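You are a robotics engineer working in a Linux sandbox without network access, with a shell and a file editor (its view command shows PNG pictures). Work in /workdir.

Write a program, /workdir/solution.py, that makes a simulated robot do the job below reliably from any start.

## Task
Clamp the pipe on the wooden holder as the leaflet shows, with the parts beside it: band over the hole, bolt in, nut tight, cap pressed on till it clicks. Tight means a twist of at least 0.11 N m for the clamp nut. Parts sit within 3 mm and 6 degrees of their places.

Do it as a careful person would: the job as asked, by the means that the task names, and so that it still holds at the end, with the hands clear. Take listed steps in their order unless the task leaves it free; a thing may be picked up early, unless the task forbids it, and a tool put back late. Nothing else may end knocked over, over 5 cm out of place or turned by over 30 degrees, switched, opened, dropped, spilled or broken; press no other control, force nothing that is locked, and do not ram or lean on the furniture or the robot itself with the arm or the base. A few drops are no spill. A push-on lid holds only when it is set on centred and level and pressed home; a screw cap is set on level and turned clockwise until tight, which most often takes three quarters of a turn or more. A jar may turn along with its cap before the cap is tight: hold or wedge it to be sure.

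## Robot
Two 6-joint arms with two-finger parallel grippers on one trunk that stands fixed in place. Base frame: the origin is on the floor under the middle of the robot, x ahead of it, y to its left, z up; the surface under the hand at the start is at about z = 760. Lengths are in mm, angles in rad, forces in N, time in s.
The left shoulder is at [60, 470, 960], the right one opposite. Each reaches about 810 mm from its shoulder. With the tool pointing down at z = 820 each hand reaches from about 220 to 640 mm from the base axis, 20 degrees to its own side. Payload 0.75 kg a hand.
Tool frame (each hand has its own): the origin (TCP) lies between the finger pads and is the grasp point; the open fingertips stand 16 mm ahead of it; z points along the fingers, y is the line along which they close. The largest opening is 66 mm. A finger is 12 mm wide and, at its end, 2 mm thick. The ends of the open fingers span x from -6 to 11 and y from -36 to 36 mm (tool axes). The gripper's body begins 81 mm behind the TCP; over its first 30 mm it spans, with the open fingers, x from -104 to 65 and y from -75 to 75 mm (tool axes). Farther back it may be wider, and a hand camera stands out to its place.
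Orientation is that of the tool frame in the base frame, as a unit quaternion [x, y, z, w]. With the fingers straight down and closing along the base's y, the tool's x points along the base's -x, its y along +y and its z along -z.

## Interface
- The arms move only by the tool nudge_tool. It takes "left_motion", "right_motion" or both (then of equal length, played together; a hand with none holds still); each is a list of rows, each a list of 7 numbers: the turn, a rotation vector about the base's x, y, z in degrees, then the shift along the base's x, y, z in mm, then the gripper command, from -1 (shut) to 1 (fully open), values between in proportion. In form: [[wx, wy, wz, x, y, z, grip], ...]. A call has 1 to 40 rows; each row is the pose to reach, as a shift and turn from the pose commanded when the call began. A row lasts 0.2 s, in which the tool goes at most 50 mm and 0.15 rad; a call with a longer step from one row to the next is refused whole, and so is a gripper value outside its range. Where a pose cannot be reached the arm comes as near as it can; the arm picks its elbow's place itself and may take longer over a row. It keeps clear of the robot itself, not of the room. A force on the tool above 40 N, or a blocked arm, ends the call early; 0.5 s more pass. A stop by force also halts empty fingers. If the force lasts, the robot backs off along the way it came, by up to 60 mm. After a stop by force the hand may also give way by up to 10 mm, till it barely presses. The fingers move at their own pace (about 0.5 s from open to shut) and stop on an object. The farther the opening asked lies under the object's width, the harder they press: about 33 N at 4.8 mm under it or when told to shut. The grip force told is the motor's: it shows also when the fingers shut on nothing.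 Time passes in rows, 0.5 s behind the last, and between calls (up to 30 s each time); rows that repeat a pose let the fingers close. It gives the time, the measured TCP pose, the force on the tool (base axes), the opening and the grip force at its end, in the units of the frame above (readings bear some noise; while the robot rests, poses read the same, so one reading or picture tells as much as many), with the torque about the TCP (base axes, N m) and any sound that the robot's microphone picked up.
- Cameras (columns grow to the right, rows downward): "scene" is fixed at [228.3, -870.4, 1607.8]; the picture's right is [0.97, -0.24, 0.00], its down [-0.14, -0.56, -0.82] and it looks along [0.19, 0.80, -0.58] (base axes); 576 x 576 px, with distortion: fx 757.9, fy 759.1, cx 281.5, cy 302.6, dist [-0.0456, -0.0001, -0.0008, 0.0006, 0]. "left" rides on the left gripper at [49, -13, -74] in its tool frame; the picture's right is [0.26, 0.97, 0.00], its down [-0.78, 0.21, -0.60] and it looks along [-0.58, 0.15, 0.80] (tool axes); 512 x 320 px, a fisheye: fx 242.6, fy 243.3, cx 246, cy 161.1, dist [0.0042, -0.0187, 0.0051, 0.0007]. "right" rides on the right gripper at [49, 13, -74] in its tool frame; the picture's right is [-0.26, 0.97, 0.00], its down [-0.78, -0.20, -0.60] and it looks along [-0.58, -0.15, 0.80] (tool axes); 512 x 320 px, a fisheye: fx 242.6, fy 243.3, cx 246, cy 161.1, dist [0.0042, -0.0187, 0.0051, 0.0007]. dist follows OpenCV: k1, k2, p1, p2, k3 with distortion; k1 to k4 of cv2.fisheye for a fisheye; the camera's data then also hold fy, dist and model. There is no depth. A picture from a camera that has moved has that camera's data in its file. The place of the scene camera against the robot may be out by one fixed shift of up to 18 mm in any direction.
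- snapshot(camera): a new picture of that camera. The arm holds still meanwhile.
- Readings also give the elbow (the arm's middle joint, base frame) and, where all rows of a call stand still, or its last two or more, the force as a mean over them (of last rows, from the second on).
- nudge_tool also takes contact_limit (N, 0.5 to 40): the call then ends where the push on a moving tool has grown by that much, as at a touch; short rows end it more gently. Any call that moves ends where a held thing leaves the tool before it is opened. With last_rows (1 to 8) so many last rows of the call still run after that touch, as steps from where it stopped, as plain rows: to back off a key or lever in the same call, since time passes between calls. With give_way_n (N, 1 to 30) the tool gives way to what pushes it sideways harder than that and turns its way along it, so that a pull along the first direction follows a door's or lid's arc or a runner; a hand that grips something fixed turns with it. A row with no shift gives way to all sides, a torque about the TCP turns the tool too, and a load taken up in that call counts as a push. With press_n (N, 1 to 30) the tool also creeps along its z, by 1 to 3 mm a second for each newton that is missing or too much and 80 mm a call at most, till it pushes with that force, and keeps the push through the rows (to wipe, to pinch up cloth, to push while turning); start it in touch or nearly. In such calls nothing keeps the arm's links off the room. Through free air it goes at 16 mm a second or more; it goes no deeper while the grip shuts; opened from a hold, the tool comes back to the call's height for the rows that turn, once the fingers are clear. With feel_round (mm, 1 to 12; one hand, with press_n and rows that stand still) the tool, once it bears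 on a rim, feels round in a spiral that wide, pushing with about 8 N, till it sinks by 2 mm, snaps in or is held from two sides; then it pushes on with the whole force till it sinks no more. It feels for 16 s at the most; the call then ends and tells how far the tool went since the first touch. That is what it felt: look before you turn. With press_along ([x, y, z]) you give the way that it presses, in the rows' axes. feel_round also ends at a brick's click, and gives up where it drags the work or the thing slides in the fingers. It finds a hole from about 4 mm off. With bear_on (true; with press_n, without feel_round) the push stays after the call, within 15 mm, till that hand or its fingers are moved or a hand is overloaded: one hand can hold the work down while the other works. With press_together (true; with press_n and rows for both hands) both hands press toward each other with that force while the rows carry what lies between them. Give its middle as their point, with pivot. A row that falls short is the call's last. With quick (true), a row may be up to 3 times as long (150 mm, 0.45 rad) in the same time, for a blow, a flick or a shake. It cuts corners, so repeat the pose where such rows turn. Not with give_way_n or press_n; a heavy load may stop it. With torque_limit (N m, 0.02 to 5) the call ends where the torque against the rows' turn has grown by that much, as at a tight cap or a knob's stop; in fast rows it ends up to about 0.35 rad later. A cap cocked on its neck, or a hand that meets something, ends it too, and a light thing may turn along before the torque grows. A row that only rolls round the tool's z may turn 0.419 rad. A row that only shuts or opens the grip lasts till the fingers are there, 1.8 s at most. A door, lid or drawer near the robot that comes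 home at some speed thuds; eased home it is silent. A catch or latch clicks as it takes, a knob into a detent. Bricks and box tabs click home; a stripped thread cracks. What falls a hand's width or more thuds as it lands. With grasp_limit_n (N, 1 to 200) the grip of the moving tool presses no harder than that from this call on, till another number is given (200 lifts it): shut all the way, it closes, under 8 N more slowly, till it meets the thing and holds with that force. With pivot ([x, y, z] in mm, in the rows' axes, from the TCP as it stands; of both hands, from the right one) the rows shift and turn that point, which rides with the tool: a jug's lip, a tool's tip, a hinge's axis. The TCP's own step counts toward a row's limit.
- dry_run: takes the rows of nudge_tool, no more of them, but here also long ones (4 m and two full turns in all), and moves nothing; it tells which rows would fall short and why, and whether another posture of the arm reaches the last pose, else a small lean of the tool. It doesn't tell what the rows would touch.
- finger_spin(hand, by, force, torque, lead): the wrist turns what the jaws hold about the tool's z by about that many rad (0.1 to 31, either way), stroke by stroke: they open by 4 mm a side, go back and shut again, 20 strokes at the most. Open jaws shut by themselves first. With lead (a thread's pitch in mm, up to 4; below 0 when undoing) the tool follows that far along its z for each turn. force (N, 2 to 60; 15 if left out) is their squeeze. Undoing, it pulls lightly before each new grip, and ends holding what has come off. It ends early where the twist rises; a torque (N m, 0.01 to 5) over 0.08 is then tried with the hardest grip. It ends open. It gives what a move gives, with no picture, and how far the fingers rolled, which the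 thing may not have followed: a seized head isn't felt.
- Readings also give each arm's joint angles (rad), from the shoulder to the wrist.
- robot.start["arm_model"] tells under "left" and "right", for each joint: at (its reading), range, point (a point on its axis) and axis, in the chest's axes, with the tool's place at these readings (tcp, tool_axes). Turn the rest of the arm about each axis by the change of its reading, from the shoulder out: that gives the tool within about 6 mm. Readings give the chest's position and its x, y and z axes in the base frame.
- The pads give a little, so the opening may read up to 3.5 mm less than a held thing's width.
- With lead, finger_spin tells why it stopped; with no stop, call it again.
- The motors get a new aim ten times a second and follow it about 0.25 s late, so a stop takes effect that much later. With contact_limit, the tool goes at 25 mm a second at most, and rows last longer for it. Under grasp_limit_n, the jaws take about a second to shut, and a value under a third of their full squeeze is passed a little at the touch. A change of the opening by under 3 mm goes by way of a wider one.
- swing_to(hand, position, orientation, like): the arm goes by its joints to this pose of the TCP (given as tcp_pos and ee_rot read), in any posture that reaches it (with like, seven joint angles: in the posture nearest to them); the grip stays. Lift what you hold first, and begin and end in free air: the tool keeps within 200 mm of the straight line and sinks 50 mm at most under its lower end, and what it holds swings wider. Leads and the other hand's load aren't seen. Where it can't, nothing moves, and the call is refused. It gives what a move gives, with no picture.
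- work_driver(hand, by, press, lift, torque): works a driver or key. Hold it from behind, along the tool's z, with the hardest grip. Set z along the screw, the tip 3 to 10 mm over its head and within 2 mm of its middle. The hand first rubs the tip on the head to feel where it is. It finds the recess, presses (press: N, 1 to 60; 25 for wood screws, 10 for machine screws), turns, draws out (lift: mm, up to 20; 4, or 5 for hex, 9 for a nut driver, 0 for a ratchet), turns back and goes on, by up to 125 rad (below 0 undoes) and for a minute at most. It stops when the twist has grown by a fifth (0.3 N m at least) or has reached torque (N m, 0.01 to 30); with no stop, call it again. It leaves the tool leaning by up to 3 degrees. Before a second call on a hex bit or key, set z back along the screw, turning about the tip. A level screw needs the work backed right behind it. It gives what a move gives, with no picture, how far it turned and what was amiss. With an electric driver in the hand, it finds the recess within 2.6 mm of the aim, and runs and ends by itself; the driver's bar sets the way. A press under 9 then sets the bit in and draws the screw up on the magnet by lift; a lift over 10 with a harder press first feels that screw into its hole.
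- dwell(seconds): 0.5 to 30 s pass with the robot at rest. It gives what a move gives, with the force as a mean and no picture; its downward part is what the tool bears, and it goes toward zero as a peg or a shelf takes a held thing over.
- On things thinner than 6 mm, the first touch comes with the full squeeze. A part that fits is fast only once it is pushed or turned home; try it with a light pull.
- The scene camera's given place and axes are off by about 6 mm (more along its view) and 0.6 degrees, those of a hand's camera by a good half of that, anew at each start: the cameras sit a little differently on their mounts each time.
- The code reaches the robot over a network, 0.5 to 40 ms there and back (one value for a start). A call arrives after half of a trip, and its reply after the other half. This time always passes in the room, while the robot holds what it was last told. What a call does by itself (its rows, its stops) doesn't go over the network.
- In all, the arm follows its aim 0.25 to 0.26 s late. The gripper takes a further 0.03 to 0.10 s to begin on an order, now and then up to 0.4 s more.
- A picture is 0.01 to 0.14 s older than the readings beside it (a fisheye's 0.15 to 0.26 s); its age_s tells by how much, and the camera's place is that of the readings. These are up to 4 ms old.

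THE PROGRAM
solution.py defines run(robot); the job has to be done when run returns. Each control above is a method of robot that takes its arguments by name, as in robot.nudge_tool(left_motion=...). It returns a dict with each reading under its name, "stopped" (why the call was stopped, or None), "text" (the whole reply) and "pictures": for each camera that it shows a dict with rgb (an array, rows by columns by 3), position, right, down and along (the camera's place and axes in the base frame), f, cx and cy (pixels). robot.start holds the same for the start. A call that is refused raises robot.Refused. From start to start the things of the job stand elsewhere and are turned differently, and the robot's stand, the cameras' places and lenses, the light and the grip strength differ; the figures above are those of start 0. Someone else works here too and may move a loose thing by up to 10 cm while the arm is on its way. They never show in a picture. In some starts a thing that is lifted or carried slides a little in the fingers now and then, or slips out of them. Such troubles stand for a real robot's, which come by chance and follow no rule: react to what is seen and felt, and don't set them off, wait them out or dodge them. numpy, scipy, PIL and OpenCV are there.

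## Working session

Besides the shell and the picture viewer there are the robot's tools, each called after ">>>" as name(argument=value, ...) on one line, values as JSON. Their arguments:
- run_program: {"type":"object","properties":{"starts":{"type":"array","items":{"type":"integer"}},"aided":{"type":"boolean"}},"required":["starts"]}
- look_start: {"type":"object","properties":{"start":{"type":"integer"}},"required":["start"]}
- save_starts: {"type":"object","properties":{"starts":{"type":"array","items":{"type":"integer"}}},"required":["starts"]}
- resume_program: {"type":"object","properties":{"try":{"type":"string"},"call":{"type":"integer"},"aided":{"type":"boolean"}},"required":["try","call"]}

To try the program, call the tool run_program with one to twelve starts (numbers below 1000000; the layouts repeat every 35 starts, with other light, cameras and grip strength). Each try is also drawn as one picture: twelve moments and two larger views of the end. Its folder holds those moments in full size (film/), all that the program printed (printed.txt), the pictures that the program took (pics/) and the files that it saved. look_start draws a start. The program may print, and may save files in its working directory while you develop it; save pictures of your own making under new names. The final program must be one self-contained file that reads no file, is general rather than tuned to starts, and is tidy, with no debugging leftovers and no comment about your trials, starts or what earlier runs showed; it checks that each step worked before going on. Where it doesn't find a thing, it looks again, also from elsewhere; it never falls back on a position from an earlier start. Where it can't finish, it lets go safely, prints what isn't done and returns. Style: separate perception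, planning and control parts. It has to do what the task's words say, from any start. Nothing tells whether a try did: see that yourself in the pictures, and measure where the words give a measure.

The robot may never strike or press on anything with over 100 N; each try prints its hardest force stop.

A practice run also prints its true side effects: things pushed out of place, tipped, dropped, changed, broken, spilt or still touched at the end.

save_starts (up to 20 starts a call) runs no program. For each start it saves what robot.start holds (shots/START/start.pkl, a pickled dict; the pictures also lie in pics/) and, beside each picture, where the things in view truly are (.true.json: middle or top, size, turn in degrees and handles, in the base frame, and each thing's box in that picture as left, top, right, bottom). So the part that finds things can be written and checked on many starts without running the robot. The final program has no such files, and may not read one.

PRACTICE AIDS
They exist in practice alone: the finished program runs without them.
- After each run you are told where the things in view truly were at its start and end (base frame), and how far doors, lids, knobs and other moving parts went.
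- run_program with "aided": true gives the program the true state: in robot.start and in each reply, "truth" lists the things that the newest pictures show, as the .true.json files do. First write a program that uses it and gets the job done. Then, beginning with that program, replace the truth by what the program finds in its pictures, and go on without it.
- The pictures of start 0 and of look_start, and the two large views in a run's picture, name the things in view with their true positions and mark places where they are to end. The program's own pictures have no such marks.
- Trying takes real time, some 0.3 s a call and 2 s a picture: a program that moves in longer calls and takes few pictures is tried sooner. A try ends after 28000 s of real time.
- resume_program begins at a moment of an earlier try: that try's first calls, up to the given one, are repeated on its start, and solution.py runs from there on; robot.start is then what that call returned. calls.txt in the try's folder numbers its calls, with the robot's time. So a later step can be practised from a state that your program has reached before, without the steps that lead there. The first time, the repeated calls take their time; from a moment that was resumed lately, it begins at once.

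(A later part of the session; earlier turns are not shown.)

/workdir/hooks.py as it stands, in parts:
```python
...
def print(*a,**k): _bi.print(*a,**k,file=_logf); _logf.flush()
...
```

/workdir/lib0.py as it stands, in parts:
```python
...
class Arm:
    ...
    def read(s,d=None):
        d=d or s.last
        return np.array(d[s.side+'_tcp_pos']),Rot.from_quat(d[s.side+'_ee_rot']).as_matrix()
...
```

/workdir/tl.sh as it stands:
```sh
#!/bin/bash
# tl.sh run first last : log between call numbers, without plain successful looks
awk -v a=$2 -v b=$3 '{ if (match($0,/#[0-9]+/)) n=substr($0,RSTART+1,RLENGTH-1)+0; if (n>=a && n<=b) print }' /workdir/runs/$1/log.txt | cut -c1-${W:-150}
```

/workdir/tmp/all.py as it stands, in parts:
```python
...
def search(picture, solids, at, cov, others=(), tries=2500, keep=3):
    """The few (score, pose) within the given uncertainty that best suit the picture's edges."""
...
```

```bash
cd /workdir && cat src/m_spanner.py; W=150 ./tl.sh 032_start159 172 262 | grep -v " holder " | cut -c1-130 | grep -v "^  #[0-9]* l band\|^  #[0-9]* r nut" | head -90
```

```text
# ======================================================================================
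# Control: running the nut down with the fingers
# ======================================================================================

PITCH = 1.59
FLAT = np.pi / 3
NUT_GAP = 24.0   # the fingers clear the nut's corners, and still pass the band's tube
TIGHT = 0.25     # N m as read: the 0.11 asked for, the wrist's own friction, and a margin


class Spanner:
    """Turns the nut stroke by stroke with the wrist alone.

    The fingertips stay just over the lug. Bolt and band slide along with the nut, so it also serves
    as the handle by which they are kept in their places.
    """

    def __init__(self, work, height=THREAD_START):
        self.work, self.arm, self.belief, self.height = work, work.arm, work.belief, height
        self.pivot = NUT_PAD   # the point of the hand that lies on the nut's axis
        self.bearing = np.arctan2(*(self.belief.at('bolt')[:3, 3] - SHOULDERS[work.side])[1::-1])
        self.lean, self.sway = 0, 0.0
        while self.lean < 14 and solve(work.side, self.stance(0, self.bearing))[2] < 0.72:
            self.lean += 2
        self.most_flats = 5 if self.lean < 3 else 3 if self.lean < 7 else 1
        if self.most_flats == 1:
            self.sway = 0.41 * np.tan(self.lean * DEG)

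    def stance(self, over=0.0, heading=None):
        """The tool's pose for turning the nut. A hand that must lean far keeps its jaws level."""
        x, y, _ = self.belief.at('nut' if 'nut' in self.belief.mounted else 'bolt', 'holder')[:3, 3]
        z = NUT_SEAT + 5.9 + 0.5 * max(0, self.height - NUT_SEAT) + self.lean / 12 + over
        swing = wrap((heading_of(self.arm.tool) if heading is None else heading) - self.bearing)
        aside = np.tan(np.clip(swing, -SWING, SWING)) if self.sway else 0
        rot = turn(Z * self.bearing) @ turn((aside * X - Y) * self.lean * DEG) @ turn(Z * swing) @ DOWN
        return pose(apply(self.belief.at('holder'), (x, y, z)), rot) @ pose(-NUT_PAD)

    def book(self):
        """Keeps the other arm away from all that the hand sweeps."""
        self.work.hands.make_way(self.arm.side, self.stance(5, self.bearing) @ turns(8))

    @property
    def held(self):
        """The x and y on the holder of the nut that the fingers hold."""
        return apply(self.belief.at(self.arm.side, 'holder'), self.pivot)[:2]

    def note_pivot(self):
        """The fingers centre the nut between them, but not along their width."""
        nut = self.belief.at('nut', self.arm.side)
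        x = apply(nut, (0, 0, NUT_H / 2))[0]
        self.pivot = np.r_[np.clip(x, 0, 2 * NUT_PAD[0]), NUT_PAD[1:]]

    def feel_for_nut(self, flats=0):
        """Turns the open hand back for a stroke of so many flats; tells whether it closed on the nut."""
        arm = self.arm
        arm.settle(self.stance(), (2.2, 2.2, 2), NUT_PAD, 3)
        back = np.round(arm.q[5] / FLAT + min(flats / 2 + 0.1, 2.3))
        if back:
            arm.roll(-FLAT * back, NUT_PAD, sway=self.sway)
        for lower in (0, 1.5):
            goal = self.stance(-lower)
            if not arm.settle(goal, 1.3, NUT_PAD, 10) and np.linalg.norm(arm.miss(goal, NUT_PAD)[:3]) > 4:
                raise Trouble('the fingers did not get to the nut')
            if 11 < arm.set_gap(0, 3) < 17:
                self.note_pivot()
                return True
            arm.set_gap(NUT_GAP)
        return False

    def take_hold(self, flats=0):
        if not self.feel_for_nut(flats):
            raise Trouble('the fingers did not find the nut')

    def slide(self, place, within, **how):
        """Slides the held nut to an x and y on the holder."""
        way = self.belief.at('holder')[:3, :2] @ (place - self.held)
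        self.arm.shove(pose(way) @ self.arm.tool, (*within, np.inf), self.pivot, **how)

    def centre(self, nearly_down):
        """Keeps the bolt in the slot and the band over the hole.

        A push on the slot's end would tip the bolt or raise the lugs, until the nut holds both down.
        """
        x = self.held[0]
        if nearly_down:
            self.slide((max(x, BOLT_X + 0.3), 0), (1.0, 1.2), most=(3, 3, 0))
            if self.held[0] < BOLT_X - 1.2:   # the bolt's neck binds in the slot
                self.arm.push(6 * self.belief.at('holder')[:3, 0], apply(self.arm.tool, self.pivot))
                self.arm.relax()
        elif roll_of(self.belief.at('band', 'holder')) > 5:
            self.slide((min(x, BOLT_X - 2.5), self.held[1]), (1.0, 3))
        else:
            self.slide((max(x, BOLT_X - 1.5), 0), (2.0, 4))

    def turn(self, angle, **options):
        """Turns the held nut; tells whether it went all the way."""
        before = self.arm.q[5]
        free = self.arm.roll(angle, self.pivot, sway=self.sway, **options)
        self.height -= PITCH * (self.arm.q[5] - before) / (1 + self.sway) / (2 * np.pi)
        if self.arm.gap < 11:
            raise Trouble('the fingers slipped off the nut')
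        return free

    def wrench(self):
        """Turns on by small steps, short of slipping over the corners; tells whether the nut stood the twist."""
        arm, gap, most = self.arm, self.arm.gap, 0.0
        for k in range(12):
            self.turn(1.6 * DEG, unwind=k == 0)
            most = max(most, arm.twist)
            giving = most > TIGHT and arm.twist < most - 0.04
            if most > TIGHT + 0.07 or giving or arm.gap > gap + 0.5 or arm.q[5] > 3.05:
                break
        return most > TIGHT

    def release(self):
        """Opens the fingers, and sees where nut and band have got to."""
        eyes, x = self.work.eyes, self.held[0]
        self.arm.set_gap(NUT_GAP)
        from_above = self.work.look()[:1]
        eyes.bolt_in_slot(x)
        eyes.find_nut_on_bolt(from_above, [max(NUT_SEAT, self.height)], 0.15)

    def tighten(self):
        """Runs the nut down till it stands the twist, and does so again in a fresh grip."""
        firm = False
        for _ in range(48 // self.most_flats + 10):
            free_flats = int((self.height - NUT_SEAT - 0.4) / (PITCH / 6))
            nearly_down = free_flats < 1
            flats = 0 if firm else min(2 if nearly_down else free_flats, self.most_flats)
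            self.take_hold(flats)
            stiff = firm or self.height < NUT_SEAT - 1
            if not firm:
                self.centre(nearly_down)
                stiff |= not self.turn(flats * FLAT / 2 - self.arm.q[5],
                                       pace=0.06 if nearly_down else 0.13, torque_limit=0.1)
            before, firm = firm, stiff and self.wrench()
            self.release()
            if before and firm:
                return
        raise Trouble('the nut did not get tight')

    def true_up(self):
        """Takes the tight nut as a handle, and leaves the band right over the hole."""
        for _ in range(4):
            y = np.mean([self.belief.at(name, 'holder')[1, 3] for name in ('band', 'nut')])
            if abs(y) < 1.3:
                return
            self.take_hold()
            self.slide((self.held[0], 0), (3, 0.7))
            self.release()
  #173 line r (-0.9 0.9 1.0)(0.2 -0.1 0.1) F(1 2 2) tip(-32.7 2.7 81.7)
  #174 r band ok 0.42 n167 d0.4/1 (0.0 -0.3 49.4) r-0.4 y-0 E(1.3 0.5 -0.7) T t0 y0
  #175 l nut ok 0.29 n33 d0.3/1 (-34.7 0.7 80.2) t1 y45 E(0.7 0.3 0.4) T t0 y-76 slip(0 -0 1 1 -1 0)
  #176 settle r True n1 q2 0.73 (0.5 -0.9 0.7)(-0.0 -0.8 -0.3) F(3 5 0)
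  #177 r band ok 0.41 n167 d0.3/1 (0.1 -0.1 49.4) r-0.7 y-0 E(1.4 0.7 -0.9) T t0 y0
  #178 l nut ok 0.30 n29 d0.5/1 (-33.9 -1.2 75.2) t1 y44 E(0.4 -0.5 1.4) T t0 y-76 slip(-0 -0 1 1 -1 -0)
  #180 settle r True n2 q2 0.74 (-0.1 -0.1 0.3)(0.2 -0.8 0.1) F(-3 -4 -2)
  #181 step r (1.7 1.6 5.1)(0.6 -1.2 0.1) F(-5 -8 5) tip(-30.0 3.7 70.2)
  #182 roll 60 True q5 1.292 lag 5 M 0.14 gap 13.8 tip(-28.4 1.0 70.8) F(9 12 1)
  #183 step r (-0.6 -0.8 -1.0)(0.0 -0.0 -0.1) F(-1 -1 -4) tip(-28.9 0.2 76.8)
  #184 r band ok 0.36 n137 d0.3/1 (0.0 -0.5 49.3) r-0.7 y0 E(1.3 0.1 -0.9) T t0 y0
  #185 l nut ok 0.27 n61 d0.9/1 (-31.5 0.8 74.9) t7 y-15 E(0.6 0.0 1.0) T t6 y225 slip(0 -0 1 1 -0 -0)
  #186 line r (-1.1 0.3 1.1)(-0.0 -0.3 0.2) F(12 16 -1) tip(-33.0 1.5 84.8)
  #187 line r (-0.6 0.2 -0.4)(-0.1 0.0 0.1) F(-10 -14 -0) tip(-32.6 1.5 80.2)
  #188 r band ok 0.40 n167 d0.7/1 (0.1 -0.0 49.4) r-1.0 y-0 E(1.4 0.7 -0.9) T t0 y0
  #189 l nut ok 0.32 n33 d0.2/0 (-34.8 -0.4 78.4) t0 y45 E(0.5 -0.7 0.6) T t0 y-75 slip(0 -0 1 0 -0 -0)
  #191 settle r True n2 q2 0.72 (-0.4 0.3 1.2)(0.2 -0.1 -0.0) F(-5 -7 -2)
  #192 r band ok 0.36 n166 d0.8/1 (0.2 0.3 49.5) r-1.2 y-0 E(1.5 1.0 -0.9) T t0 y0
  #193 l nut ok 0.30 n31 d0.5/0 (-35.1 -0.6 74.5) t1 y45 E(0.3 -1.0 0.6) T t0 y-75 slip(-0 -0 1 1 -0 -0)
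  #195 settle r True n2 q2 0.72 (0.8 0.5 0.2)(0.2 -0.4 0.1) F(-3 -4 1)
  #196 step r (0.7 0.6 3.6)(0.1 -0.2 -0.0) F(-8 -12 3) tip(-30.9 3.1 68.7)
  #197 roll 60 True q5 1.279 lag 11 M 0.07 gap 13.8 tip(-29.9 0.6 70.6) F(2 2 -0)
  #198 step r (-0.7 -0.8 -1.4)(-0.0 0.1 -0.2) F(2 3 -4) tip(-30.6 -0.2 76.2)
  #199 r band ok 0.35 n135 d0.3/1 (0.0 -0.6 49.3) r-1.3 y0 E(1.4 0.1 -1.0) T t0 y0
  #200 l nut ok 0.27 n64 d1.0/1 (-32.9 0.8 75.2) t6 y-15 E(1.3 0.1 0.4) T t5 y226 slip(0 -0 1 1 0 -0)
  #201 line r (-0.2 -0.6 0.5)(-0.0 -0.3 0.1) F(7 11 -1) tip(-32.1 0.6 84.0)
  #202 line r (-0.6 -2.5 -5.6)(-0.3 0.4 -0.1) F(0 -1 -1) tip(-35.0 -1.3 74.9)
  #203 r band ok 0.41 n160 d1.0/1 (0.1 -0.3 49.4) r-0.5 y-0 E(1.4 0.5 -0.7) T t0 y0
  #204 l nut ok 0.28 n33 d0.6/1 (-37.3 -2.9 73.9) t1 y46 E(1.1 -0.2 1.1) T t0 y-74 slip(-0 -0 1 0 0 -0)
  #205 settle r True n1 q2 0.76 (0.9 0.4 0.4)(0.5 -0.3 0.0) F(7 11 1)
  #206 r band ok 0.40 n166 d0.6/1 (0.1 0.2 49.4) r-0.6 y-0 E(1.4 0.9 -0.8) T t0 y0
  #207 l nut ok 0.32 n31 d0.5/1 (-36.0 -0.6 74.5) t1 y46 E(0.3 -0.9 1.7) T t1 y-74 slip(-0 -0 2 0 0 -0)
  #208 settle r True n1 q2 0.76 (-0.4 -0.3 1.7)(0.4 0.2 0.1) F(3 4 0)
  #209 step r (2.0 1.8 5.7)(0.9 -0.5 0.2) F(-1 -0 6) tip(-32.0 4.5 70.7)
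  #210 roll 60 True q5 1.269 lag 10 M 0.06 gap 13.8 tip(-31.4 0.6 70.9) F(-2 -4 -1)
  #211 step r (1.1 1.4 2.4)(0.6 -0.5 -0.0) F(11 15 -2) tip(-30.3 2.0 80.3)
  #212 r band ok 0.37 n127 d0.2/1 (0.1 2.0 49.3) r-1.4 y0 E(1.4 -0.4 -1.1) T t0 y0
  #213 l nut ok 0.31 n66 d1.5/0 (-32.9 2.7 78.1) t7 y-14 E(1.3 -0.1 0.2) T t7 y226 slip(0 -0 1 0 -0 -1)
  #214 line r (-0.6 -0.8 0.3)(-0.2 -0.2 0.1) F(2 4 -2) tip(-32.6 2.9 84.2)
  #215 line r (-0.4 0.9 -1.2)(0.1 -0.2 0.0) F(-10 -15 0) tip(-30.4 4.7 79.7)
  #216 r band ok 0.40 n168 d0.8/1 (0.0 2.5 49.4) r-0.5 y-0 E(1.3 0.2 -0.7) T t0 y0
  #217 l nut ok 0.29 n33 d0.4/0 (-32.4 3.1 77.0) t1 y46 E(0.9 -0.1 0.2) T t0 y-73 slip(1 -0 0 -0 0 -1)
  #220 settle r True n3 q2 0.68 (0.4 0.2 -0.6)(-0.5 -0.4 0.0) F(6 9 1)
  #221 r band ok 0.38 n167 d0.2/0 (-0.0 2.4 49.4) r-0.3 y-0 E(1.3 0.1 -0.7) T t0 y0
  #222 l nut ok 0.31 n33 d0.4/1 (-30.9 3.0 74.6) t0 y46 E(1.4 0.8 1.8) T t0 y-73 slip(0 -0 1 1 0 -1)
  #225 settle r True n3 q2 0.68 (0.2 -0.2 -2.1)(-1.3 0.2 0.0) F(-7 -10 1)
  #226 step r (0.7 1.0 4.6)(-0.9 0.1 -0.1) F(-6 -12 3) tip(-29.5 5.3 70.5)
  #227 roll 60 True q5 1.248 lag 9 M 0.07 gap 13.8 tip(-28.5 3.1 73.3) F(2 4 1)
  #228 step r (0.6 1.2 2.9)(0.5 -0.4 0.1) F(7 11 -2) tip(-28.0 4.3 83.2)
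  #229 r band ok 0.38 n137 d0.3/1 (-0.0 2.0 49.3) r-0.5 y0 E(1.3 -0.4 -0.9) T t0 y0
  #230 l nut ok 0.36 n68 d0.9/1 (-30.8 5.1 80.7) t6 y-13 E(1.5 -0.6 0.8) T t6 y227 slip(1 -0 -0 1 0 -1)
  #231 line r (0.8 -1.3 0.4)(-0.0 -0.1 0.2) F(11 16 -2) tip(-31.5 2.4 85.0)
  #232 line r (0.6 -0.3 0.5)(0.1 -0.1 -0.1) F(11 15 -1) tip(-36.7 3.4 82.0)
  #233 r band ok 0.39 n169 d0.9/1 (0.1 2.3 49.4) r-0.9 y-0 E(1.4 0.0 -0.8) T t0 y0
  #234 l nut NO 0.17 n38 d0.0/0 (-38.3 1.6 79.4) t0 y47 E(1.0 0.3 0.6) T t1 y-73 slip(1 -0 0 -0 1 -1)
  #236 settle r True n2 q2 0.77 (1.2 1.2 -0.5)(0.4 -0.0 -0.0) F(6 8 -1)
  #237 r band ok 0.40 n163 d0.8/1 (0.2 2.7 49.5) r-0.5 y-0 E(1.5 0.4 -0.7) T t0 y0
  #238 l nut ok 0.29 n38 d1.0/1 (-38.9 2.3 74.1) t1 y47 E(0.5 -1.0 1.2) T t1 y-73 slip(0 -0 1 1 1 -1)
  #239 step r (1.6 1.9 4.6)(0.4 0.1 -0.1) F(-5 -5 6) tip(-35.3 6.6 70.5)
  #240 roll 60 True q5 1.253 lag 10 M 0.07 gap 13.8 tip(-33.6 4.1 72.0) F(-1 -2 -1)
  #241 step r (0.8 1.5 2.0)(0.3 -0.3 -0.2) F(12 16 -2) tip(-32.7 5.6 81.0)
  #242 r band ok 0.43 n128 d0.5/2 (0.1 1.9 49.4) r-1.7 y-0 E(1.4 -0.4 -1.1) T t0 y0
  #243 l nut ok 0.35 n65 d1.0/1 (-34.8 6.3 78.3) t7 y-13 E(1.4 -0.6 0.4) T t7 y228 slip(1 -0 0 1 1 -1)
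  #244 line r (0.5 -0.6 0.5)(0.0 -0.2 0.3) F(2 5 -3) tip(-31.6 3.1 84.9)
Setback: the nut did not catch the thread.
FREE_HANDS  #244 t389
BACK_OUT  #244 t389
LAY_ASIDE right #244 t389
PUT_DOWN right #244 t389
  #247 line r (0.1 -0.4 0.1)(0.1 -0.2 -0.2) F(2 1 3) tip(62.5 -300.5 9.8)
  #248 line r (0.5 -0.1 2.0)(0.0 -0.1 0.1) F(-3 -1 6) tip(63.0 -300.5 2.7)
TAKE_STOCK nut #254 t407
  #257 r band ok 0.45 n208 d0.8/1 (0.1 2.3 49.4) r-1.1 y-0 E(1.4 -0.0 -0.9) T t0 y0
  #257 r bolt ok 0.29 n48 d0.2/0 (-34.7 2.0 37.9) t0 y0 E(0.6 -0.3 -0.1) T t0 y-91
  #259 r band ok 0.37 n206 d0.5/2 (0.1 3.1 49.4) r-1.8 y-0 E(1.4 0.8 -1.1) T t0 y0
  #259 r bolt ok 0.33 n58 d0.5/0 (-44.1 2.6 37.9) t0 y0 E(-8.7 0.2 -0.1) T t0 y-91
  #261 r band ok 0.45 n205 d0.9/2 (0.2 2.6 49.4) r-1.6 y-0 E(1.5 0.4 -1.0) T t0 y0
  #261 r bolt ok 0.29 n52 d0.5/0 (-34.9 2.4 38.0) t0 y0 E(0.4 0.1 -0.0) T t0 y-91
  #261 review {'band': np.True_, 'bolt': np.True_}
FIT_NUT  #261 t416
LOCATE nut #261 t416
INSPECT nut #261 t416
```

```bash
cd /workdir && cat > tmp/nu1.py <<'E'
import re,glob,sys
for f in sorted(glob.glob('runs/0[23][0-9]_start*/log.txt')):
    if f[5:8]<(sys.argv[1] if len(sys.argv)>1 else '029'): continue
    L=open(f).read().split('\n')
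    for i,l in enumerate(L):
        if l.startswith('START_NUT'):
            for j in range(i+1,len(L)):
                m=L[j]
                if re.match(r'[A-Z]',m) and not m.startswith('MOVED'): break
                if ' roll 60 ' in m:
                    st=re.search(r'step (\w) \((\S+) (\S+) (\S+)\)\(.*F\((\S+) (\S+) (\S+)\) tip\((\S+) (\S+) (\S+)\)',L[j-1])
                    ro=re.search(r'q5 (\S+) .* M (\S+) .*tip\((\S+) (\S+) (\S+)\) F\(\S+ \S+ (\S+)\)',m)
                    aft='\n'.join(L[j+1:j+10])
                    b=re.findall(r'band \w\w .* r(\S+) y',aft); n=re.findall(r'nut .*T t(\d+)',aft)
                    pre=re.findall(r'nut .*E\((\S+ \S+ \S+)\) T t(\d+)','\n'.join(L[j-8:j]))
                    if st and ro and b:
                        print(f[5:-8].ljust(13),st[1],'miss',st[2],st[3],st[4],'Fz',st[7],'z',st[10],'| roll d(%.1f %.1f %.1f)'%tuple(float(ro[k])-float(st[k+5]) for k in (3,4,5)),'Fz',ro[6],'tilt',pre[-1][1] if pre else '',n[0] if n else '','E',pre[-1][0] if pre else '','OK' if float(b[0])>5 else 'FAIL')
E
./py tmp/nu1.py 030
```

```text
030_start140  l miss 1.0 -1.0 3.2 Fz 4 z 70.3 | roll d(-2.7 -1.5 -0.7) Fz -1 tilt 2 5 E 2.2 0.4 0.3 OK
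030_start141  l miss 0.4 -1.1 3.4 Fz 4 z 68.4 | roll d(-2.5 -0.8 0.0) Fz -1 tilt 1 1 E 2.0 -0.1 1.4 OK
030_start142  l miss 0.7 -1.6 4.1 Fz 4 z 71.1 | roll d(-6.0 -0.5 4.4) Fz 2 tilt 0 4 E 2.9 0.2 2.7 OK
030_start143  l miss 0.5 -1.5 2.9 Fz 3 z 69.4 | roll d(-2.7 -1.3 0.2) Fz -2 tilt 0 1 E 1.1 -0.5 0.1 OK
030_start144  l miss 0.2 -0.5 3.0 Fz 4 z 69.2 | roll d(0.2 -0.7 0.2) Fz -2 tilt 1 1 E 1.4 -0.2 0.0 OK
030_start145  r miss 0.7 2.0 6.2 Fz 10 z 71.8 | roll d(-1.2 -3.8 2.3) Fz -3 tilt 1 5 E -0.4 -0.0 4.1 OK
030_start146  r miss 1.6 1.4 5.7 Fz 6 z 70.4 | roll d(0.0 -1.5 -0.1) Fz 1 tilt 1 5 E 1.0 0.4 3.2 FAIL
030_start146  r miss 1.9 1.1 4.2 Fz 5 z 69.5 | roll d(-0.1 -2.7 -0.1) Fz -2 tilt 2 4 E 1.2 0.2 2.2 OK
030_start147  l miss 0.0 -1.9 3.5 Fz 2 z 71.4 | roll d(-4.4 -0.2 -0.6) Fz -1 tilt 1 6 E 2.3 -0.1 -0.1 OK
030_start149  l miss 0.5 -0.8 2.4 Fz 4 z 67.0 | roll d(-2.6 -2.0 0.2) Fz -1 tilt 1 4 E 0.3 0.1 -0.3 OK
031_start142  l miss 0.8 -1.0 4.5 Fz 4 z 70.9 | roll d(-4.7 -0.9 5.7) Fz -2 tilt 0 4 E 2.8 -1.2 2.3 OK
031_start146  r miss 0.3 0.6 2.3 Fz 4 z 73.1 | roll d(0.9 -3.1 0.7) Fz -1 tilt 1 5 E 1.2 0.7 0.2 OK
031_start147  l miss 0.7 -1.3 3.1 Fz 2 z 68.4 | roll d(-2.5 -1.0 0.9) Fz -2 tilt 2 4 E 0.2 0.6 0.3 OK
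031_start148  l miss -0.9 0.8 2.5 Fz 5 z 67.6 | roll d(-0.5 0.8 1.2) Fz -1 tilt 1 2 E 1.6 -0.1 -0.6 OK
031_start150  l miss 0.2 0.1 2.5 Fz 5 z 68.2 | roll d(-2.1 -3.2 0.4) Fz -2 tilt 2 2 E 1.6 0.2 -0.4 OK
031_start151  l miss 1.3 -0.5 2.5 Fz 6 z 68.7 | roll d(-2.2 -2.1 0.2) Fz -0 tilt 1 1 E 1.4 -0.6 0.2 OK
031_start152  l miss -1.1 0.7 2.5 Fz 5 z 68.0 | roll d(-1.9 -0.7 0.2) Fz 1 tilt 1 4 E 1.1 -1.1 0.6 OK
031_start153  l miss 0.6 -0.1 4.5 Fz 6 z 69.2 | roll d(-2.9 -2.1 0.0) Fz -2 tilt 1 0 E 1.7 -0.8 3.5 OK
031_start154  l miss 0.7 -0.2 2.9 Fz 8 z 67.8 | roll d(-1.6 -2.5 -0.1) Fz -1 tilt 1 1 E 0.5 0.3 0.6 OK
031_start155  l miss 0.1 -0.8 3.9 Fz 6 z 68.7 | roll d(-4.1 -1.0 1.8) Fz -2 tilt 0 3 E 2.0 0.0 1.6 OK
032_start152  l miss -0.3 -0.1 1.9 Fz 5 z 67.6 | roll d(-4.0 -0.2 1.0) Fz -2 tilt 0 4 E 1.9 -0.1 -0.3 OK
032_start156  l miss 0.4 0.4 2.6 Fz 3 z 69.6 | roll d(-2.1 -2.5 -0.2) Fz -2 tilt 1 0 E 1.7 0.2 0.4 OK
032_start157  l miss -0.4 -0.5 3.5 Fz 3 z 68.3 | roll d(-3.2 -2.2 0.3) Fz -1 tilt 0 4 E 1.8 -0.5 1.7 OK
032_start158  l miss 0.3 -1.0 1.2 Fz 3 z 66.4 | roll d(-2.6 -1.7 1.3) Fz -1 tilt 2 2 E 0.4 -0.3 -1.2 OK
032_start159  r miss 1.7 1.6 5.1 Fz 5 z 70.2 | roll d(1.6 -2.7 0.6) Fz 1 tilt 0 6 E 0.4 -0.5 1.4 FAIL
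032_start159  r miss 0.7 0.6 3.6 Fz 3 z 68.7 | roll d(1.0 -2.5 1.9) Fz -0 tilt 0 5 E 0.3 -1.0 0.6 FAIL
032_start159  r miss 2.0 1.8 5.7 Fz 6 z 70.7 | roll d(0.6 -3.9 0.2) Fz -1 tilt 1 7 E 0.3 -0.9 1.7 FAIL
032_start159  r miss 0.7 1.0 4.6 Fz 3 z 70.5 | roll d(1.0 -2.2 2.8) Fz 1 tilt 0 6 E 1.4 0.8 1.8 FAIL
032_start159  r miss 1.6 1.9 4.6 Fz 6 z 70.5 | roll d(1.7 -2.5 1.5) Fz -1 tilt 1 7 E 0.5 -1.0 1.2 FAIL
032_start159  r miss 1.7 1.5 4.8 Fz 4 z 68.4 | roll d(-0.2 -2.9 1.9) Fz -1 tilt 1 7 E 0.6 -0.3 1.4 FAIL
032_start159  r miss 1.2 1.3 5.0 Fz 6 z 69.2 | roll d(-0.2 -2.9 -0.5) Fz -2 tilt 1 5 E 1.0 0.6 2.5 OK
032_start161  l miss 1.2 -1.8 4.6 Fz 5 z 70.8 | roll d(-3.9 0.2 -0.3) Fz -3 tilt 1 4 E 1.6 0.1 0.9 OK
032_start162  l miss 1.3 -0.3 4.2 Fz 5 z 69.7 | roll d(-1.5 -3.4 0.5) Fz -0 tilt 1 1 E 1.7 0.2 1.4 OK
032_start163  l miss 0.6 -0.1 4.0 Fz 7 z 68.7 | roll d(-0.8 -1.2 0.8) Fz 0 tilt 0 3 E 2.9 -0.1 1.3 OK
032_start164  l miss 1.2 -2.0 3.7 Fz 5 z 67.7 | roll d(-2.7 -2.1 0.5) Fz -0 tilt 0 1 E -0.3 0.1 0.9 FAIL
032_start164  l miss 1.8 -1.8 3.8 Fz 5 z 67.6 | roll d(-2.2 -2.7 0.5) Fz 0 tilt 1 1 E 0.2 -0.3 0.2 FAIL
032_start164  l miss 1.9 -1.5 4.7 Fz 5 z 68.0 | roll d(-2.3 -3.0 2.0) Fz -0 tilt 2 2 E 0.8 0.4 0.7 FAIL
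032_start164  l miss 1.4 -1.3 3.1 Fz 5 z 66.7 | roll d(-3.1 -2.4 2.3) Fz 0 tilt 2 2 E 0.6 0.4 -0.1 FAIL
032_start164  l miss 0.9 -1.5 2.3 Fz 3 z 66.4 | roll d(-2.6 -3.6 1.9) Fz -0 tilt 2 3 E 0.2 0.9 -1.5 FAIL
032_start164  l miss 0.9 -1.7 3.8 Fz 6 z 68.2 | roll d(-2.2 -2.5 3.3) Fz -1 tilt 0 1 E 1.6 0.2 1.6 OK
032_start165  l miss -0.8 0.5 3.1 Fz 4 z 70.2 | roll d(-1.3 -1.7 0.4) Fz -1 tilt 1 1 E 1.4 0.1 0.5 OK
```

```bash
cd /workdir && cat hooks.py | head -150; head -c 600 runs/032_start164/calls.txt; ls -la runs/032_start164/
```

```text
# ---------------- dev hooks ----------------
import pickle as _pk, copy as _copy, time as _time, json as _json, traceback as _tb, resource as _res
np.set_printoptions(precision=2,suppress=True,linewidth=200)
import builtins as _bi
_logf=open('log.txt','w');_picf=open('pics.stream','wb');_callf=open('calls.stream','wb')
def print(*a,**k): _bi.print(*a,**k,file=_logf); _logf.flush()
def _dump(f,x): _pk.dump(x,f);f.flush()
_CAP=1200
class _Cap(Exception): pass
_D=dict(grip={},truth={},fresh=set(),calls=0,wall={},H=None,t0=_time.time(),lay=None,moved={})
_NAMES=dict(band='steel band clamp',bolt='short carriage bolt',nut='clamp nut',cap='white end cap',socket='tall socket',leaflet='clamp leaflet')
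_BACK={v:k for k,v in _NAMES.items()}
def _v(v,f='%.1f'): return '('+' '.join(f%x for x in v)+')'
def _tw(t): d=twist_of(t); return _v(d[:3])+_v(d[3:]/DEG)
def _slim(rep): return {a:b for a,b in rep.items() if a not in('pictures','truth','text')}
class _Robot:
    def __init__(s,r):
        _dump(_callf,('start',{},_slim(r.start),0)); s._r=r; s.start=r.start; s.Refused=r.Refused; s._note(r.start)
        if 'nut' in _D['truth']:
            HT=_json.load(open('/workdir/holder_true.json'))
            for k in HT:
                tt=[t for c in('scene','left','right') for t in _json.load(open(f'/workdir/shots/{k}/pics/000_{c}.true.json'))['things'] if t['name']=='clamp nut']
                if np.allclose(tt[0]['centre'],_D['truth']['nut']['centre'],atol=1.5): _D['lay']=int(k);_D['H']=np.r_[HT[k][:2],760];print('LAYOUT',k,HT[k][:2])
    def _note(s,rep):
        if rep.get('truth') is not None: _D['fresh']=set()
        for t in rep.get('truth',[]) or []:
            n=_BACK.get(t['name'],t['name']);o=_D['truth'].get(n);B=_D.get('B')
            if o and B and np.linalg.norm(np.subtract(o['centre'],t['centre']))>8 and n not in _D['grip'] and B.parents.get(n)=='holder' and n not in B.mounted: print('  MOVED',n,o['centre'],'->',t['centre'],t['yaw'],t['tilt'],'at #%d'%_D['calls'])
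            _D['truth'][n]=t;_D['fresh'].add(n)
            if B and B.parents.get(n) not in SIDES: _D['grip'].pop(n,None)
    def __getattr__(s,k):
        f=getattr(s._r,k)
        def g(**kw):
            if _D['calls']>=_CAP: raise _Cap()
            _D['calls']+=1;t=_time.time()
            rep=f(**kw); t=_time.time()-t; s._note(rep); _dump(_callf,(k,kw,_slim(rep),t))
            w=_D['wall'].setdefault(k,[0,0]);w[0]+=1;w[1]+=t
            head=' '.join(l for l in rep['text'].split('\n') if not l.startswith(('time_s','left_','right_','chest')) and 'joints allow a turn' not in l and 'stops so far' not in l)
            if k!='snapshot' and (rep['stopped'] or head): print('  #%d %s: %s'%(_D['calls'],k,head[:200].replace('\n',' ')))
            return rep
        return g
_MID=dict(band=(-16,0,0),bolt=(0,0,15),nut=(0,0,4.15),cap=(0,0,13.5),socket=(0,0,32),leaflet=(0,0,94))
def _state(B,n):
    h=B.at(n,'holder');c=apply(h,_MID[n]);x=_v(h[:3,3])
    x+=' r%.1f y%.0f'%(roll_of(h),yaw_of(h)/DEG) if n=='band' else ' t%.0f y%.0f'%(np.arccos(np.clip(h[2,2],-1,1))/DEG,yaw_of(h)/DEG)
    if n in _D['fresh'] and _D['H'] is not None:
        t=_D['truth'][n];x+=' E'+_v(c-(t['centre']-_D['H']))+' T t%d y%d'%(t['tilt'],t['yaw']+90*(n in('band','nut','leaflet')))
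    if B.parents[n] in SIDES and n in _D['grip']: x+=' slip'+_v(twist_of(inverse(_D['grip'][n])@B.at(n,B.parents[n]))*[1,1,1,57,57,57],'%.0f')
    return x
def _lean(B): return dict(B.__dict__,cov=None)
_pic0=Eyes.picture
def _picture(self,side,data=None):
    _D['B']=self.belief
    data=data or self.robot.snapshot(camera=side)['pictures'][side]
    p=_pic0(self,side,data); p.no=_D['calls']; p.key=(p.no,side); p.fits={}
    _dump(_picf,dict(kind='pic',key=p.key,no=p.no,side=side,data=dict(data,rgb=cv2.imencode('.png',np.asarray(data['rgb']))[1]),gap=self.arms[side].gap,gaps={s:a.gap for s,a in self.arms.items()},holding={s:a.holding for s,a in self.arms.items()},before=self.belief.__dict__,truth={k:_D['truth'][k] for k in _D['fresh']},H=_D['H'],where=[f.name for f in _tb.extract_stack()[-9:-1]]))
    return p
Eyes.picture=_picture
_fit0=Eyes.fit
def _fit(self,picture,name,*a,**k):
    f=_fit0(self,picture,name,*a,**k); picture.fits[name]=f; return f
Eyes.fit=_fit
_see0=Eyes.see
def _see(self,picture,name,*a,**k):
    pre=self.belief.at(name,picture.camera); ok=_see0(self,picture,name,*a,**k); f=picture.fits[name]
    d=twist_of(inverse(pre)@self.belief.at(name,picture.camera));B=self.belief
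    if name!='holder' or not ok or np.linalg.norm(d[:3])>2.5: print('  #%d %s %s %s %.2f n%d d%.1f/%.0f %s'%(picture.no,picture.side[0],name,'ok' if ok else 'NO',f.support,f.count,np.linalg.norm(d[:3]),np.linalg.norm(d[3:])/DEG,'' if name=='holder' else _state(B,name)))
    _dump(_picf,dict(kind='see',key=picture.key,name=name,fit=f.__dict__,after=_lean(B))); return ok
Eyes.see=_see
_hang0=Belief.hang
def _hang(self,name,parent):
    _hang0(self,name,parent)
    if parent in SIDES: _D['grip'][name]=self.at(name,parent)
Belief.hang=_hang
def _wrap(cls,k,show,before=None):
    f=getattr(cls,k)
    def g(self,*a,**kw):
        if before: print('%s #%d t%.0f'%(before(self,*a,**kw),_D['calls'],_time.time()-_D['t0']))
        n=_D['calls'];r=f(self,*a,**kw);t=show and show(self,r,_D['calls']-n,*a,**kw)
        if t: print('  #%d %s %s'%(_D['calls'],k,t))
        return r
    setattr(cls,k,g)
def _F(s): return ' F'+_v(s.reply[s.side+'_contact_force'],'%.0f')
def _err(s,goal):
    m=s.miss(np.reshape(goal,(-1,4,4))[-1])
    return _v(-m[:3])+_v(-m[3:]/DEG)+_F(s)
def _tip(s): return _v(apply(s.belief.at(s.side,'holder'),(0,0,TIP_Z)))
_wrap(Arm,'settle',lambda s,r,n,goal,*a,**k:'%s %s n%d q2 %.2f %s'%(s.side[0],r,n,s.q[2],_err(s,goal)) if n>0 else '')
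_wrap(Arm,'step',lambda s,r,n,goal,*a,**k:'%s %s tip%s'%(s.side[0],_err(s,goal),_tip(s)) if k.get('rest') or len(a)>3 else '')
_wrap(Arm,'line',lambda s,r,n,goal,*a,**k:'%s %s tip%s'%(s.side[0],_err(s,goal),_tip(s)) if k.get('touching') or (s.holding and (a[:1] or [20])[0]<=6) else '')
_wrap(Arm,'set_gap',lambda s,r,n,gap,*a,**k:'%s %.1f f %.1f'%(s.side[0],r,s.reply[s.side+'_finger_force']) if gap==0 or abs(r-gap)>2 else '')
_wrap(Arm,'roll',lambda s,r,n,a,*b,**k:'%.0f %s q5 %.3f lag %.0f M %.2f gap %.1f tip%s'%(a/DEG,r,s.q[5],1000*s.lead[5],s.twist,s.gap,_tip(s))+_F(s))
_wrap(Arm,'push',lambda s,r,n,f,*a,**k:'%s%s tip%s lead%s'%(_v(f,'%.0f'),_F(s),_tip(s),_v(s.lead*1000,'%.0f')))
_wrap(Survey,'find',lambda s,r,n,name,*a,**k:'%s %.2f %s n%d'%(name,r[0],None if r[1] is None else (_v((s.belief.at(None,'holder')@r[1])[:3,3],'%.0f'),'T',name in _D['truth'] and _D['H'] is not None and _v(_D['truth'][name]['centre']-_D['H'],'%.0f')),len(s.pictures)))
_wrap(Chooser,'plan',lambda s,r,n,name,*a,**k:'%s %s'%(name,r and (r[0],GRASPS[name].index(r[1]),r[3] is not None and _v((s.belief.at(None,'holder')@r[3])[:3,3],'%.0f'))))
_wrap(Scout,'review',lambda s,r,n,*a,**k:str(r))
_wrap(Scout,'inspect',lambda s,r,n,*a,**k:'%.2f'%r)
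_wrap(Eyes,'mouth_vote',lambda s,r,n,*a,**k:'%.3f'%r)
for _c,_ks in ((Job,'fit_band fit_bolt fit_nut fit_cap free_hands take_stock slip_on shove_band hook_band carry_band seat_bolt start_nut press_cap reach_for_nut square_neck'),(Scout,'look_round locate inspect'),(Hands,'pick put_down lay_aside'),(Spanner,'tighten wrench true_up centre'),(Fitting,'leave back_out')):
    for _k in _ks.split():
        _wrap(_c,_k,None,lambda s,*a,_k=_k,**k:_k.upper()+' '+' '.join(x for x in a if isinstance(x,str)))
_go0=Hands.go
def _go(self,side,goal):
    arm=self.arms[side];drops=_D.setdefault('drops',_json.load(open('/workdir/drops.json')).get(str(_D['lay']),{}))
    how=drops.pop(arm.holding,None) if arm.holding else None
    if how is not None:
        print('DROP',arm.holding,how,'#%d'%_D['calls'])
        if isinstance(how,list):
            B=self.belief;path=self.planner.route(side,pose(apply(B.at('holder'),how)-(goal@B.at(arm.holding,side))[:3,3])@goal);k=len(path)
        else:
            path=self.planner.route(side,goal);k=max(1,int(len(path)*how))
        arm.follow(path[:k]);arm.grip=float(2*(arm.gap+12)/66-1);arm.follow(path[k-1:k+3]);arm.set_gap(0,3)
    _go0(self,side,goal)
Hands.go=_go
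_run0=run
def run(robot):
    try: _run0(_Robot(robot))
    except _Cap: print('CAPPED')
    except Exception: print(_tb.format_exc());raise
    finally:
        print('END calls',_D['calls'],'wall %.0f cpu %.0f mem %.0f'%(_time.time()-_D['t0'],_time.process_time(),_res.getrusage(0).ru_maxrss/1024),{k:(v[0],round(v[1])) for k,v in _D['wall'].items()})
1 4.6 s nudge_tool
2 7.1 s nudge_tool
3 7.1 s snapshot
4 11.8 s nudge_tool
5 11.8 s snapshot
6 17.5 s nudge_tool
7 24.8 s nudge_tool
8 24.8 s snapshot
9 28.5 s nudge_tool
10 28.6 s snapshot
11 33.0 s nudge_tool
12 33.0 s snapshot
13 37.2 s nudge_tool
14 40.6 s nudge_tool
15 40.6 s snapshot
16 44.0 s nudge_tool
17 50.8 s nudge_tool
18 50.8 s snapshot
19 57.6 s nudge_tool
20 63.0 s nudge_tool
21 63.0 s snapshot
22 68.4 s nudge_tool
23 75.8 s nudge_tool
24 75.8 s snapshot
25 83.0 s nudge_tool
26 83.0 s snapshot
27 86.2 s nudge_tool
28 89.6 s nudge_tool
29 89.6 s snapshot
30 95.5 s nudge_tool
31 9total 84572
drwxr-xr-x   4 agent agent     4096 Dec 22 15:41 .
drwxr-xr-x 169 agent agent     4096 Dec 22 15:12 ..
-rw-r--r--   1 agent agent  1075037 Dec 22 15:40 calls.stream
-rw-r--r--   1 agent agent    20330 Jan  1  1970 calls.txt
drwxr-xr-x   2 agent agent     4096 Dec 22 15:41 film
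-rw-r--r--   1 agent agent  1254973 Jan  1  1970 film.png
-rw-r--r--   1 agent agent    57405 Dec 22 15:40 log.txt
drwxr-xr-x   2 agent agent    20480 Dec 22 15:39 pics
-rw-r--r--   1 agent agent 83986714 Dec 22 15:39 pics.stream
-rw-r--r--   1 agent agent        0 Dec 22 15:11 printed.txt
-rw-r--r--   1 agent agent   147536 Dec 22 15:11 solution.py
```

```bash
cd /workdir && W=150 ./tl.sh 032_start164 525 620 | grep -v " holder " | cut -c1-130 | grep -v "^  #[0-9]* l band" | head -70
```

```text
  #525 line l (0.1 -1.1 -1.1)(-0.1 0.2 -0.3) F(-2 3 2) tip(-37.8 -7.1 63.3)
  #527 r band ok 0.24 n206 d0.1/1 (0.0 -1.6 49.5) r1.8 y-0 E(1.4 0.1 -0.0) T t0 y0
  #526 l bolt ok 0.26 n21 d0.1/1 (-38.6 -1.6 39.1) t1 y-90 E(1.0 1.3 1.1) T t1 y1 slip(-1 -2 2 -0 -1 0)
  #527 r bolt ok 0.26 n45 d0.2/0 (-38.6 -1.6 38.9) t2 y-90 E(1.0 1.3 0.9) T t1 y1 slip(-1 -2 2 -1 -1 0)
  #528 step l (-0.2 -1.4 -0.4)(-0.5 1.4 -0.1) F(3 -1 -0) tip(-36.5 -6.4 63.3)
  #529 step l (-1.5 -1.2 -0.1)(-0.4 0.8 -0.1) F(-4 3 -2) tip(-34.4 -6.1 63.3)
  #530 step l (-0.1 -1.6 1.5)(-0.5 0.7 -0.1) F(4 -4 -1) tip(-33.8 -6.5 63.4)
LEAVE  #530 t792
  #535 r band ok 0.25 n212 d0.2/2 (0.0 -1.7 49.4) r1.0 y0 E(1.3 0.0 -0.4) T t0 y0
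  #539 l bolt ok 0.24 n47 d0.3/0 (-34.0 -1.8 37.9) t0 y-0 E(1.3 -0.1 -0.1) T t0 y1
  #541 l bolt ok 0.24 n48 d0.4/0 (-34.0 -1.8 38.0) t0 y0 E(1.3 -0.1 0.0) T t0 y1
  #543 l bolt ok 0.19 n42 d0.1/0 (-34.4 -2.5 38.0) t0 y-0 E(0.9 -0.7 -0.0) T t0 y1
  #543 review {'band': np.True_, 'bolt': np.True_}
FIT_NUT  #543 t815
LOCATE nut #543 t815
INSPECT nut #543 t815
  #545 l nut ok 0.46 n68 d1.2/1 (-116.5 -77.6 0.6) t0 y-4 E(0.8 1.1 0.7) T t0 y235
  #547 l nut ok 0.52 n68 d0.6/0 (-116.2 -77.8 0.6) t0 y-4 E(1.1 0.9 0.7) T t0 y235
  #547 inspect 1.44
  #547 plan nut ('left', 0, False)
PICK left nut #547 t823
  #550 l nut ok 0.54 n68 d0.4/0 (-116.3 -77.9 0.6) t0 y-4 E(1.0 0.8 0.7) T t0 y235
  #552 l nut ok 0.50 n68 d0.5/1 (-116.1 -77.9 0.5) t0 y-5 E(1.2 0.8 0.7) T t0 y235
  #555 l nut ok 0.50 n68 d0.3/0 (-116.0 -77.9 0.5) t0 y-5 E(1.3 0.8 0.7) T t0 y235
  #558 settle l True n3 q2 1.06 (0.4 -0.9 0.7)(-0.4 -0.4 0.1) F(2 -2 -1)
  #559 step l (-0.6 0.7 -2.3)(-0.1 -0.2 -0.1) F(-7 10 2) tip(-114.1 -77.4 1.0)
  #562 settle l True n3 q2 1.07 (0.4 -1.2 -0.9)(-0.7 -0.6 0.0) F(7 -9 1)
  #563 set_gap l 13.7 f 26.9
  #565 l nut NO 0.23 n35 d0.0/0 (-116.0 -78.5 35.2) t0 y-5 E(0.3 0.2 0.3) T t1 y235 slip(0 -0 -0 0 -0 0)
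  #565 l nut NO 0.27 n36 d0.0/0 (-116.0 -78.5 35.2) t0 y-5 E(0.3 0.2 0.3) T t1 y235 slip(0 -0 -0 0 -0 0)
START_NUT  #565 t850
  #567 l nut NO 0.23 n34 d0.0/0 (-35.3 -2.2 90.4) t0 y-15 E(-0.0 0.5 -0.5) T t0 y225 slip(-0 -0 0 -1 0 0)
  #567 l nut NO 0.17 n52 d0.0/0 (-35.3 -2.2 90.4) t0 y-15 E(-0.0 0.5 -0.5) T t0 y225 slip(-0 -0 0 -1 0 0)
  #570 line l (-0.0 -0.2 -0.0)(-0.1 -0.2 0.1) F(0 -1 3) tip(-29.7 -3.4 79.7)
  #572 r band ok 0.33 n214 d0.3/2 (0.0 -1.9 49.4) r1.0 y-0 E(1.3 -0.2 -0.3) T t0 y0
  #571 l nut NO 0.24 n34 d0.0/0 (-33.8 -2.4 78.9) t0 y-15 E(0.5 0.3 0.0) T t0 y225 slip(-0 -0 0 -1 0 0)
  #572 r nut ok 0.50 n36 d1.0/2 (-33.4 -2.5 79.7) t2 y-15 E(0.9 0.4 0.8) T t0 y225 slip(0 -0 1 -2 -1 -0)
  #574 settle l True n2 q2 0.99 (0.3 -1.8 0.2)(-0.4 -0.7 -0.4) F(2 -1 -1)
  #576 r band ok 0.30 n214 d0.3/1 (-0.0 -2.1 49.2) r1.9 y0 E(1.3 -0.4 -0.3) T t0 y0
  #575 l nut NO 0.23 n34 d0.0/0 (-34.1 -3.5 74.1) t1 y-15 E(0.2 0.2 1.3) T t0 y225 slip(1 -0 1 -1 -1 -0)
  #576 r nut ok 0.44 n25 d0.6/1 (-34.5 -3.6 73.7) t1 y-15 E(-0.3 0.1 0.9) T t0 y225 slip(0 -0 1 0 -2 0)
  #583 settle l False n7 q2 1.00 (0.7 -1.6 -0.7)(-0.7 -1.4 -0.2) F(6 -5 0)
  #584 step l (1.2 -2.0 3.7)(-0.7 -1.4 -0.2) F(-5 5 5) tip(-29.6 -5.1 67.7)
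  #585 roll 60 True q5 0.557 lag 7 M 0.03 gap 13.7 tip(-32.3 -7.2 68.2) F(-2 3 -0)
  #586 step l (-0.1 -1.6 1.2)(-0.6 -0.2 -0.2) F(9 -9 -2) tip(-32.4 -8.7 76.4)
  #588 r band ok 0.31 n213 d0.2/1 (0.0 -2.3 49.4) r1.8 y-0 E(1.3 -0.5 -0.1) T t0 y0
  #587 l nut ok 0.36 n34 d0.4/0 (-33.2 -5.7 76.3) t3 y-74 E(1.1 0.3 0.4) T t1 y166 slip(1 -0 1 -1 -2 0)
  #588 r nut ok 0.27 n46 d0.4/1 (-32.9 -5.8 76.1) t3 y-74 E(1.2 0.1 0.2) T t1 y166 slip(1 0 1 1 -2 1)
  #589 line l (-1.2 -1.1 -5.8)(0.1 0.3 -0.4) F(10 -9 -1) tip(-32.5 -4.2 76.2)
  #590 line l (-1.2 -1.2 0.4)(-0.3 -0.1 -0.1) F(12 -10 -2) tip(-32.5 -4.3 79.3)
  #592 r band ok 0.30 n214 d0.2/1 (0.0 -2.1 49.4) r1.0 y-0 E(1.3 -0.3 -0.3) T t0 y0
  #591 l nut NO 0.18 n34 d0.0/0 (-35.6 -3.5 79.1) t0 y-15 E(0.7 0.2 0.3) T t2 y225 slip(1 -0 1 -1 -2 1)
  #592 r nut ok 0.47 n27 d0.4/1 (-35.7 -3.4 79.5) t0 y-15 E(0.6 0.3 0.7) T t2 y225 slip(1 -0 1 -0 -2 1)
  #593 settle l True n1 q2 0.96 (0.0 -0.9 1.3)(-0.2 -0.5 0.0) F(4 -4 0)
  #595 r band ok 0.32 n213 d0.1/1 (0.1 -2.0 49.4) r1.2 y-0 E(1.4 -0.2 -0.3) T t0 y0
  #594 l nut NO 0.20 n34 d0.0/0 (-34.8 -3.1 75.2) t0 y-15 E(0.4 -0.4 0.4) T t1 y225 slip(1 -0 1 -1 -2 1)
  #595 r nut ok 0.37 n27 d0.3/0 (-35.1 -2.9 75.1) t1 y-15 E(0.2 -0.3 0.2) T t1 y225 slip(1 -0 1 -0 -2 0)
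  #602 settle l False n7 q2 0.97 (0.8 -1.8 0.8)(-0.5 -1.0 -0.1) F(4 -3 -0)
  #603 step l (1.8 -1.8 3.8)(-0.4 -1.1 -0.1) F(-5 4 5) tip(-29.1 -4.7 67.6)
  #604 roll 60 True q5 0.564 lag 2 M 0.09 gap 13.7 tip(-31.3 -7.4 68.1) F(-3 2 0)
  #605 step l (-0.5 -0.1 -0.5)(-0.1 0.0 -0.2) F(0 -1 -4) tip(-31.8 -7.4 74.5)
  #607 r band ok 0.33 n213 d0.1/0 (0.0 -2.1 49.4) r2.4 y-0 E(1.3 -0.3 0.1) T t0 y0
  #606 l nut ok 0.34 n34 d0.2/1 (-32.3 -4.4 74.8) t3 y-75 E(1.0 0.5 0.9) T t1 y165 slip(1 -0 1 -0 -2 -0)
  #607 r nut ok 0.29 n46 d0.3/1 (-32.0 -4.5 74.6) t3 y-74 E(1.2 0.4 0.8) T t1 y165 slip(1 0 1 1 -3 0)
  #608 line l (-0.8 -1.0 -4.3)(0.1 0.3 -0.0) F(6 -6 -2) tip(-32.2 -3.9 77.5)
  #609 line l (0.7 -0.2 -0.2)(-0.3 -0.1 0.0) F(13 -10 -2) tip(-33.2 -3.1 78.6)
  #611 r band ok 0.30 n213 d0.1/2 (0.1 -2.0 49.4) r1.4 y-0 E(1.4 -0.2 -0.2) T t0 y0
  #610 l nut NO 0.18 n34 d0.0/0 (-36.0 -2.6 78.5) t0 y-14 E(1.3 0.1 0.6) T t2 y226 slip(1 -0 1 -1 -3 0)
  #611 r nut ok 0.50 n28 d0.3/0 (-36.0 -2.6 78.8) t0 y-14 E(1.3 0.1 0.9) T t2 y226 slip(1 -0 1 -0 -2 0)
  #612 settle l True n1 q2 0.97 (0.6 -0.6 -1.0)(-0.4 -0.3 -0.1) F(6 -6 0)
```

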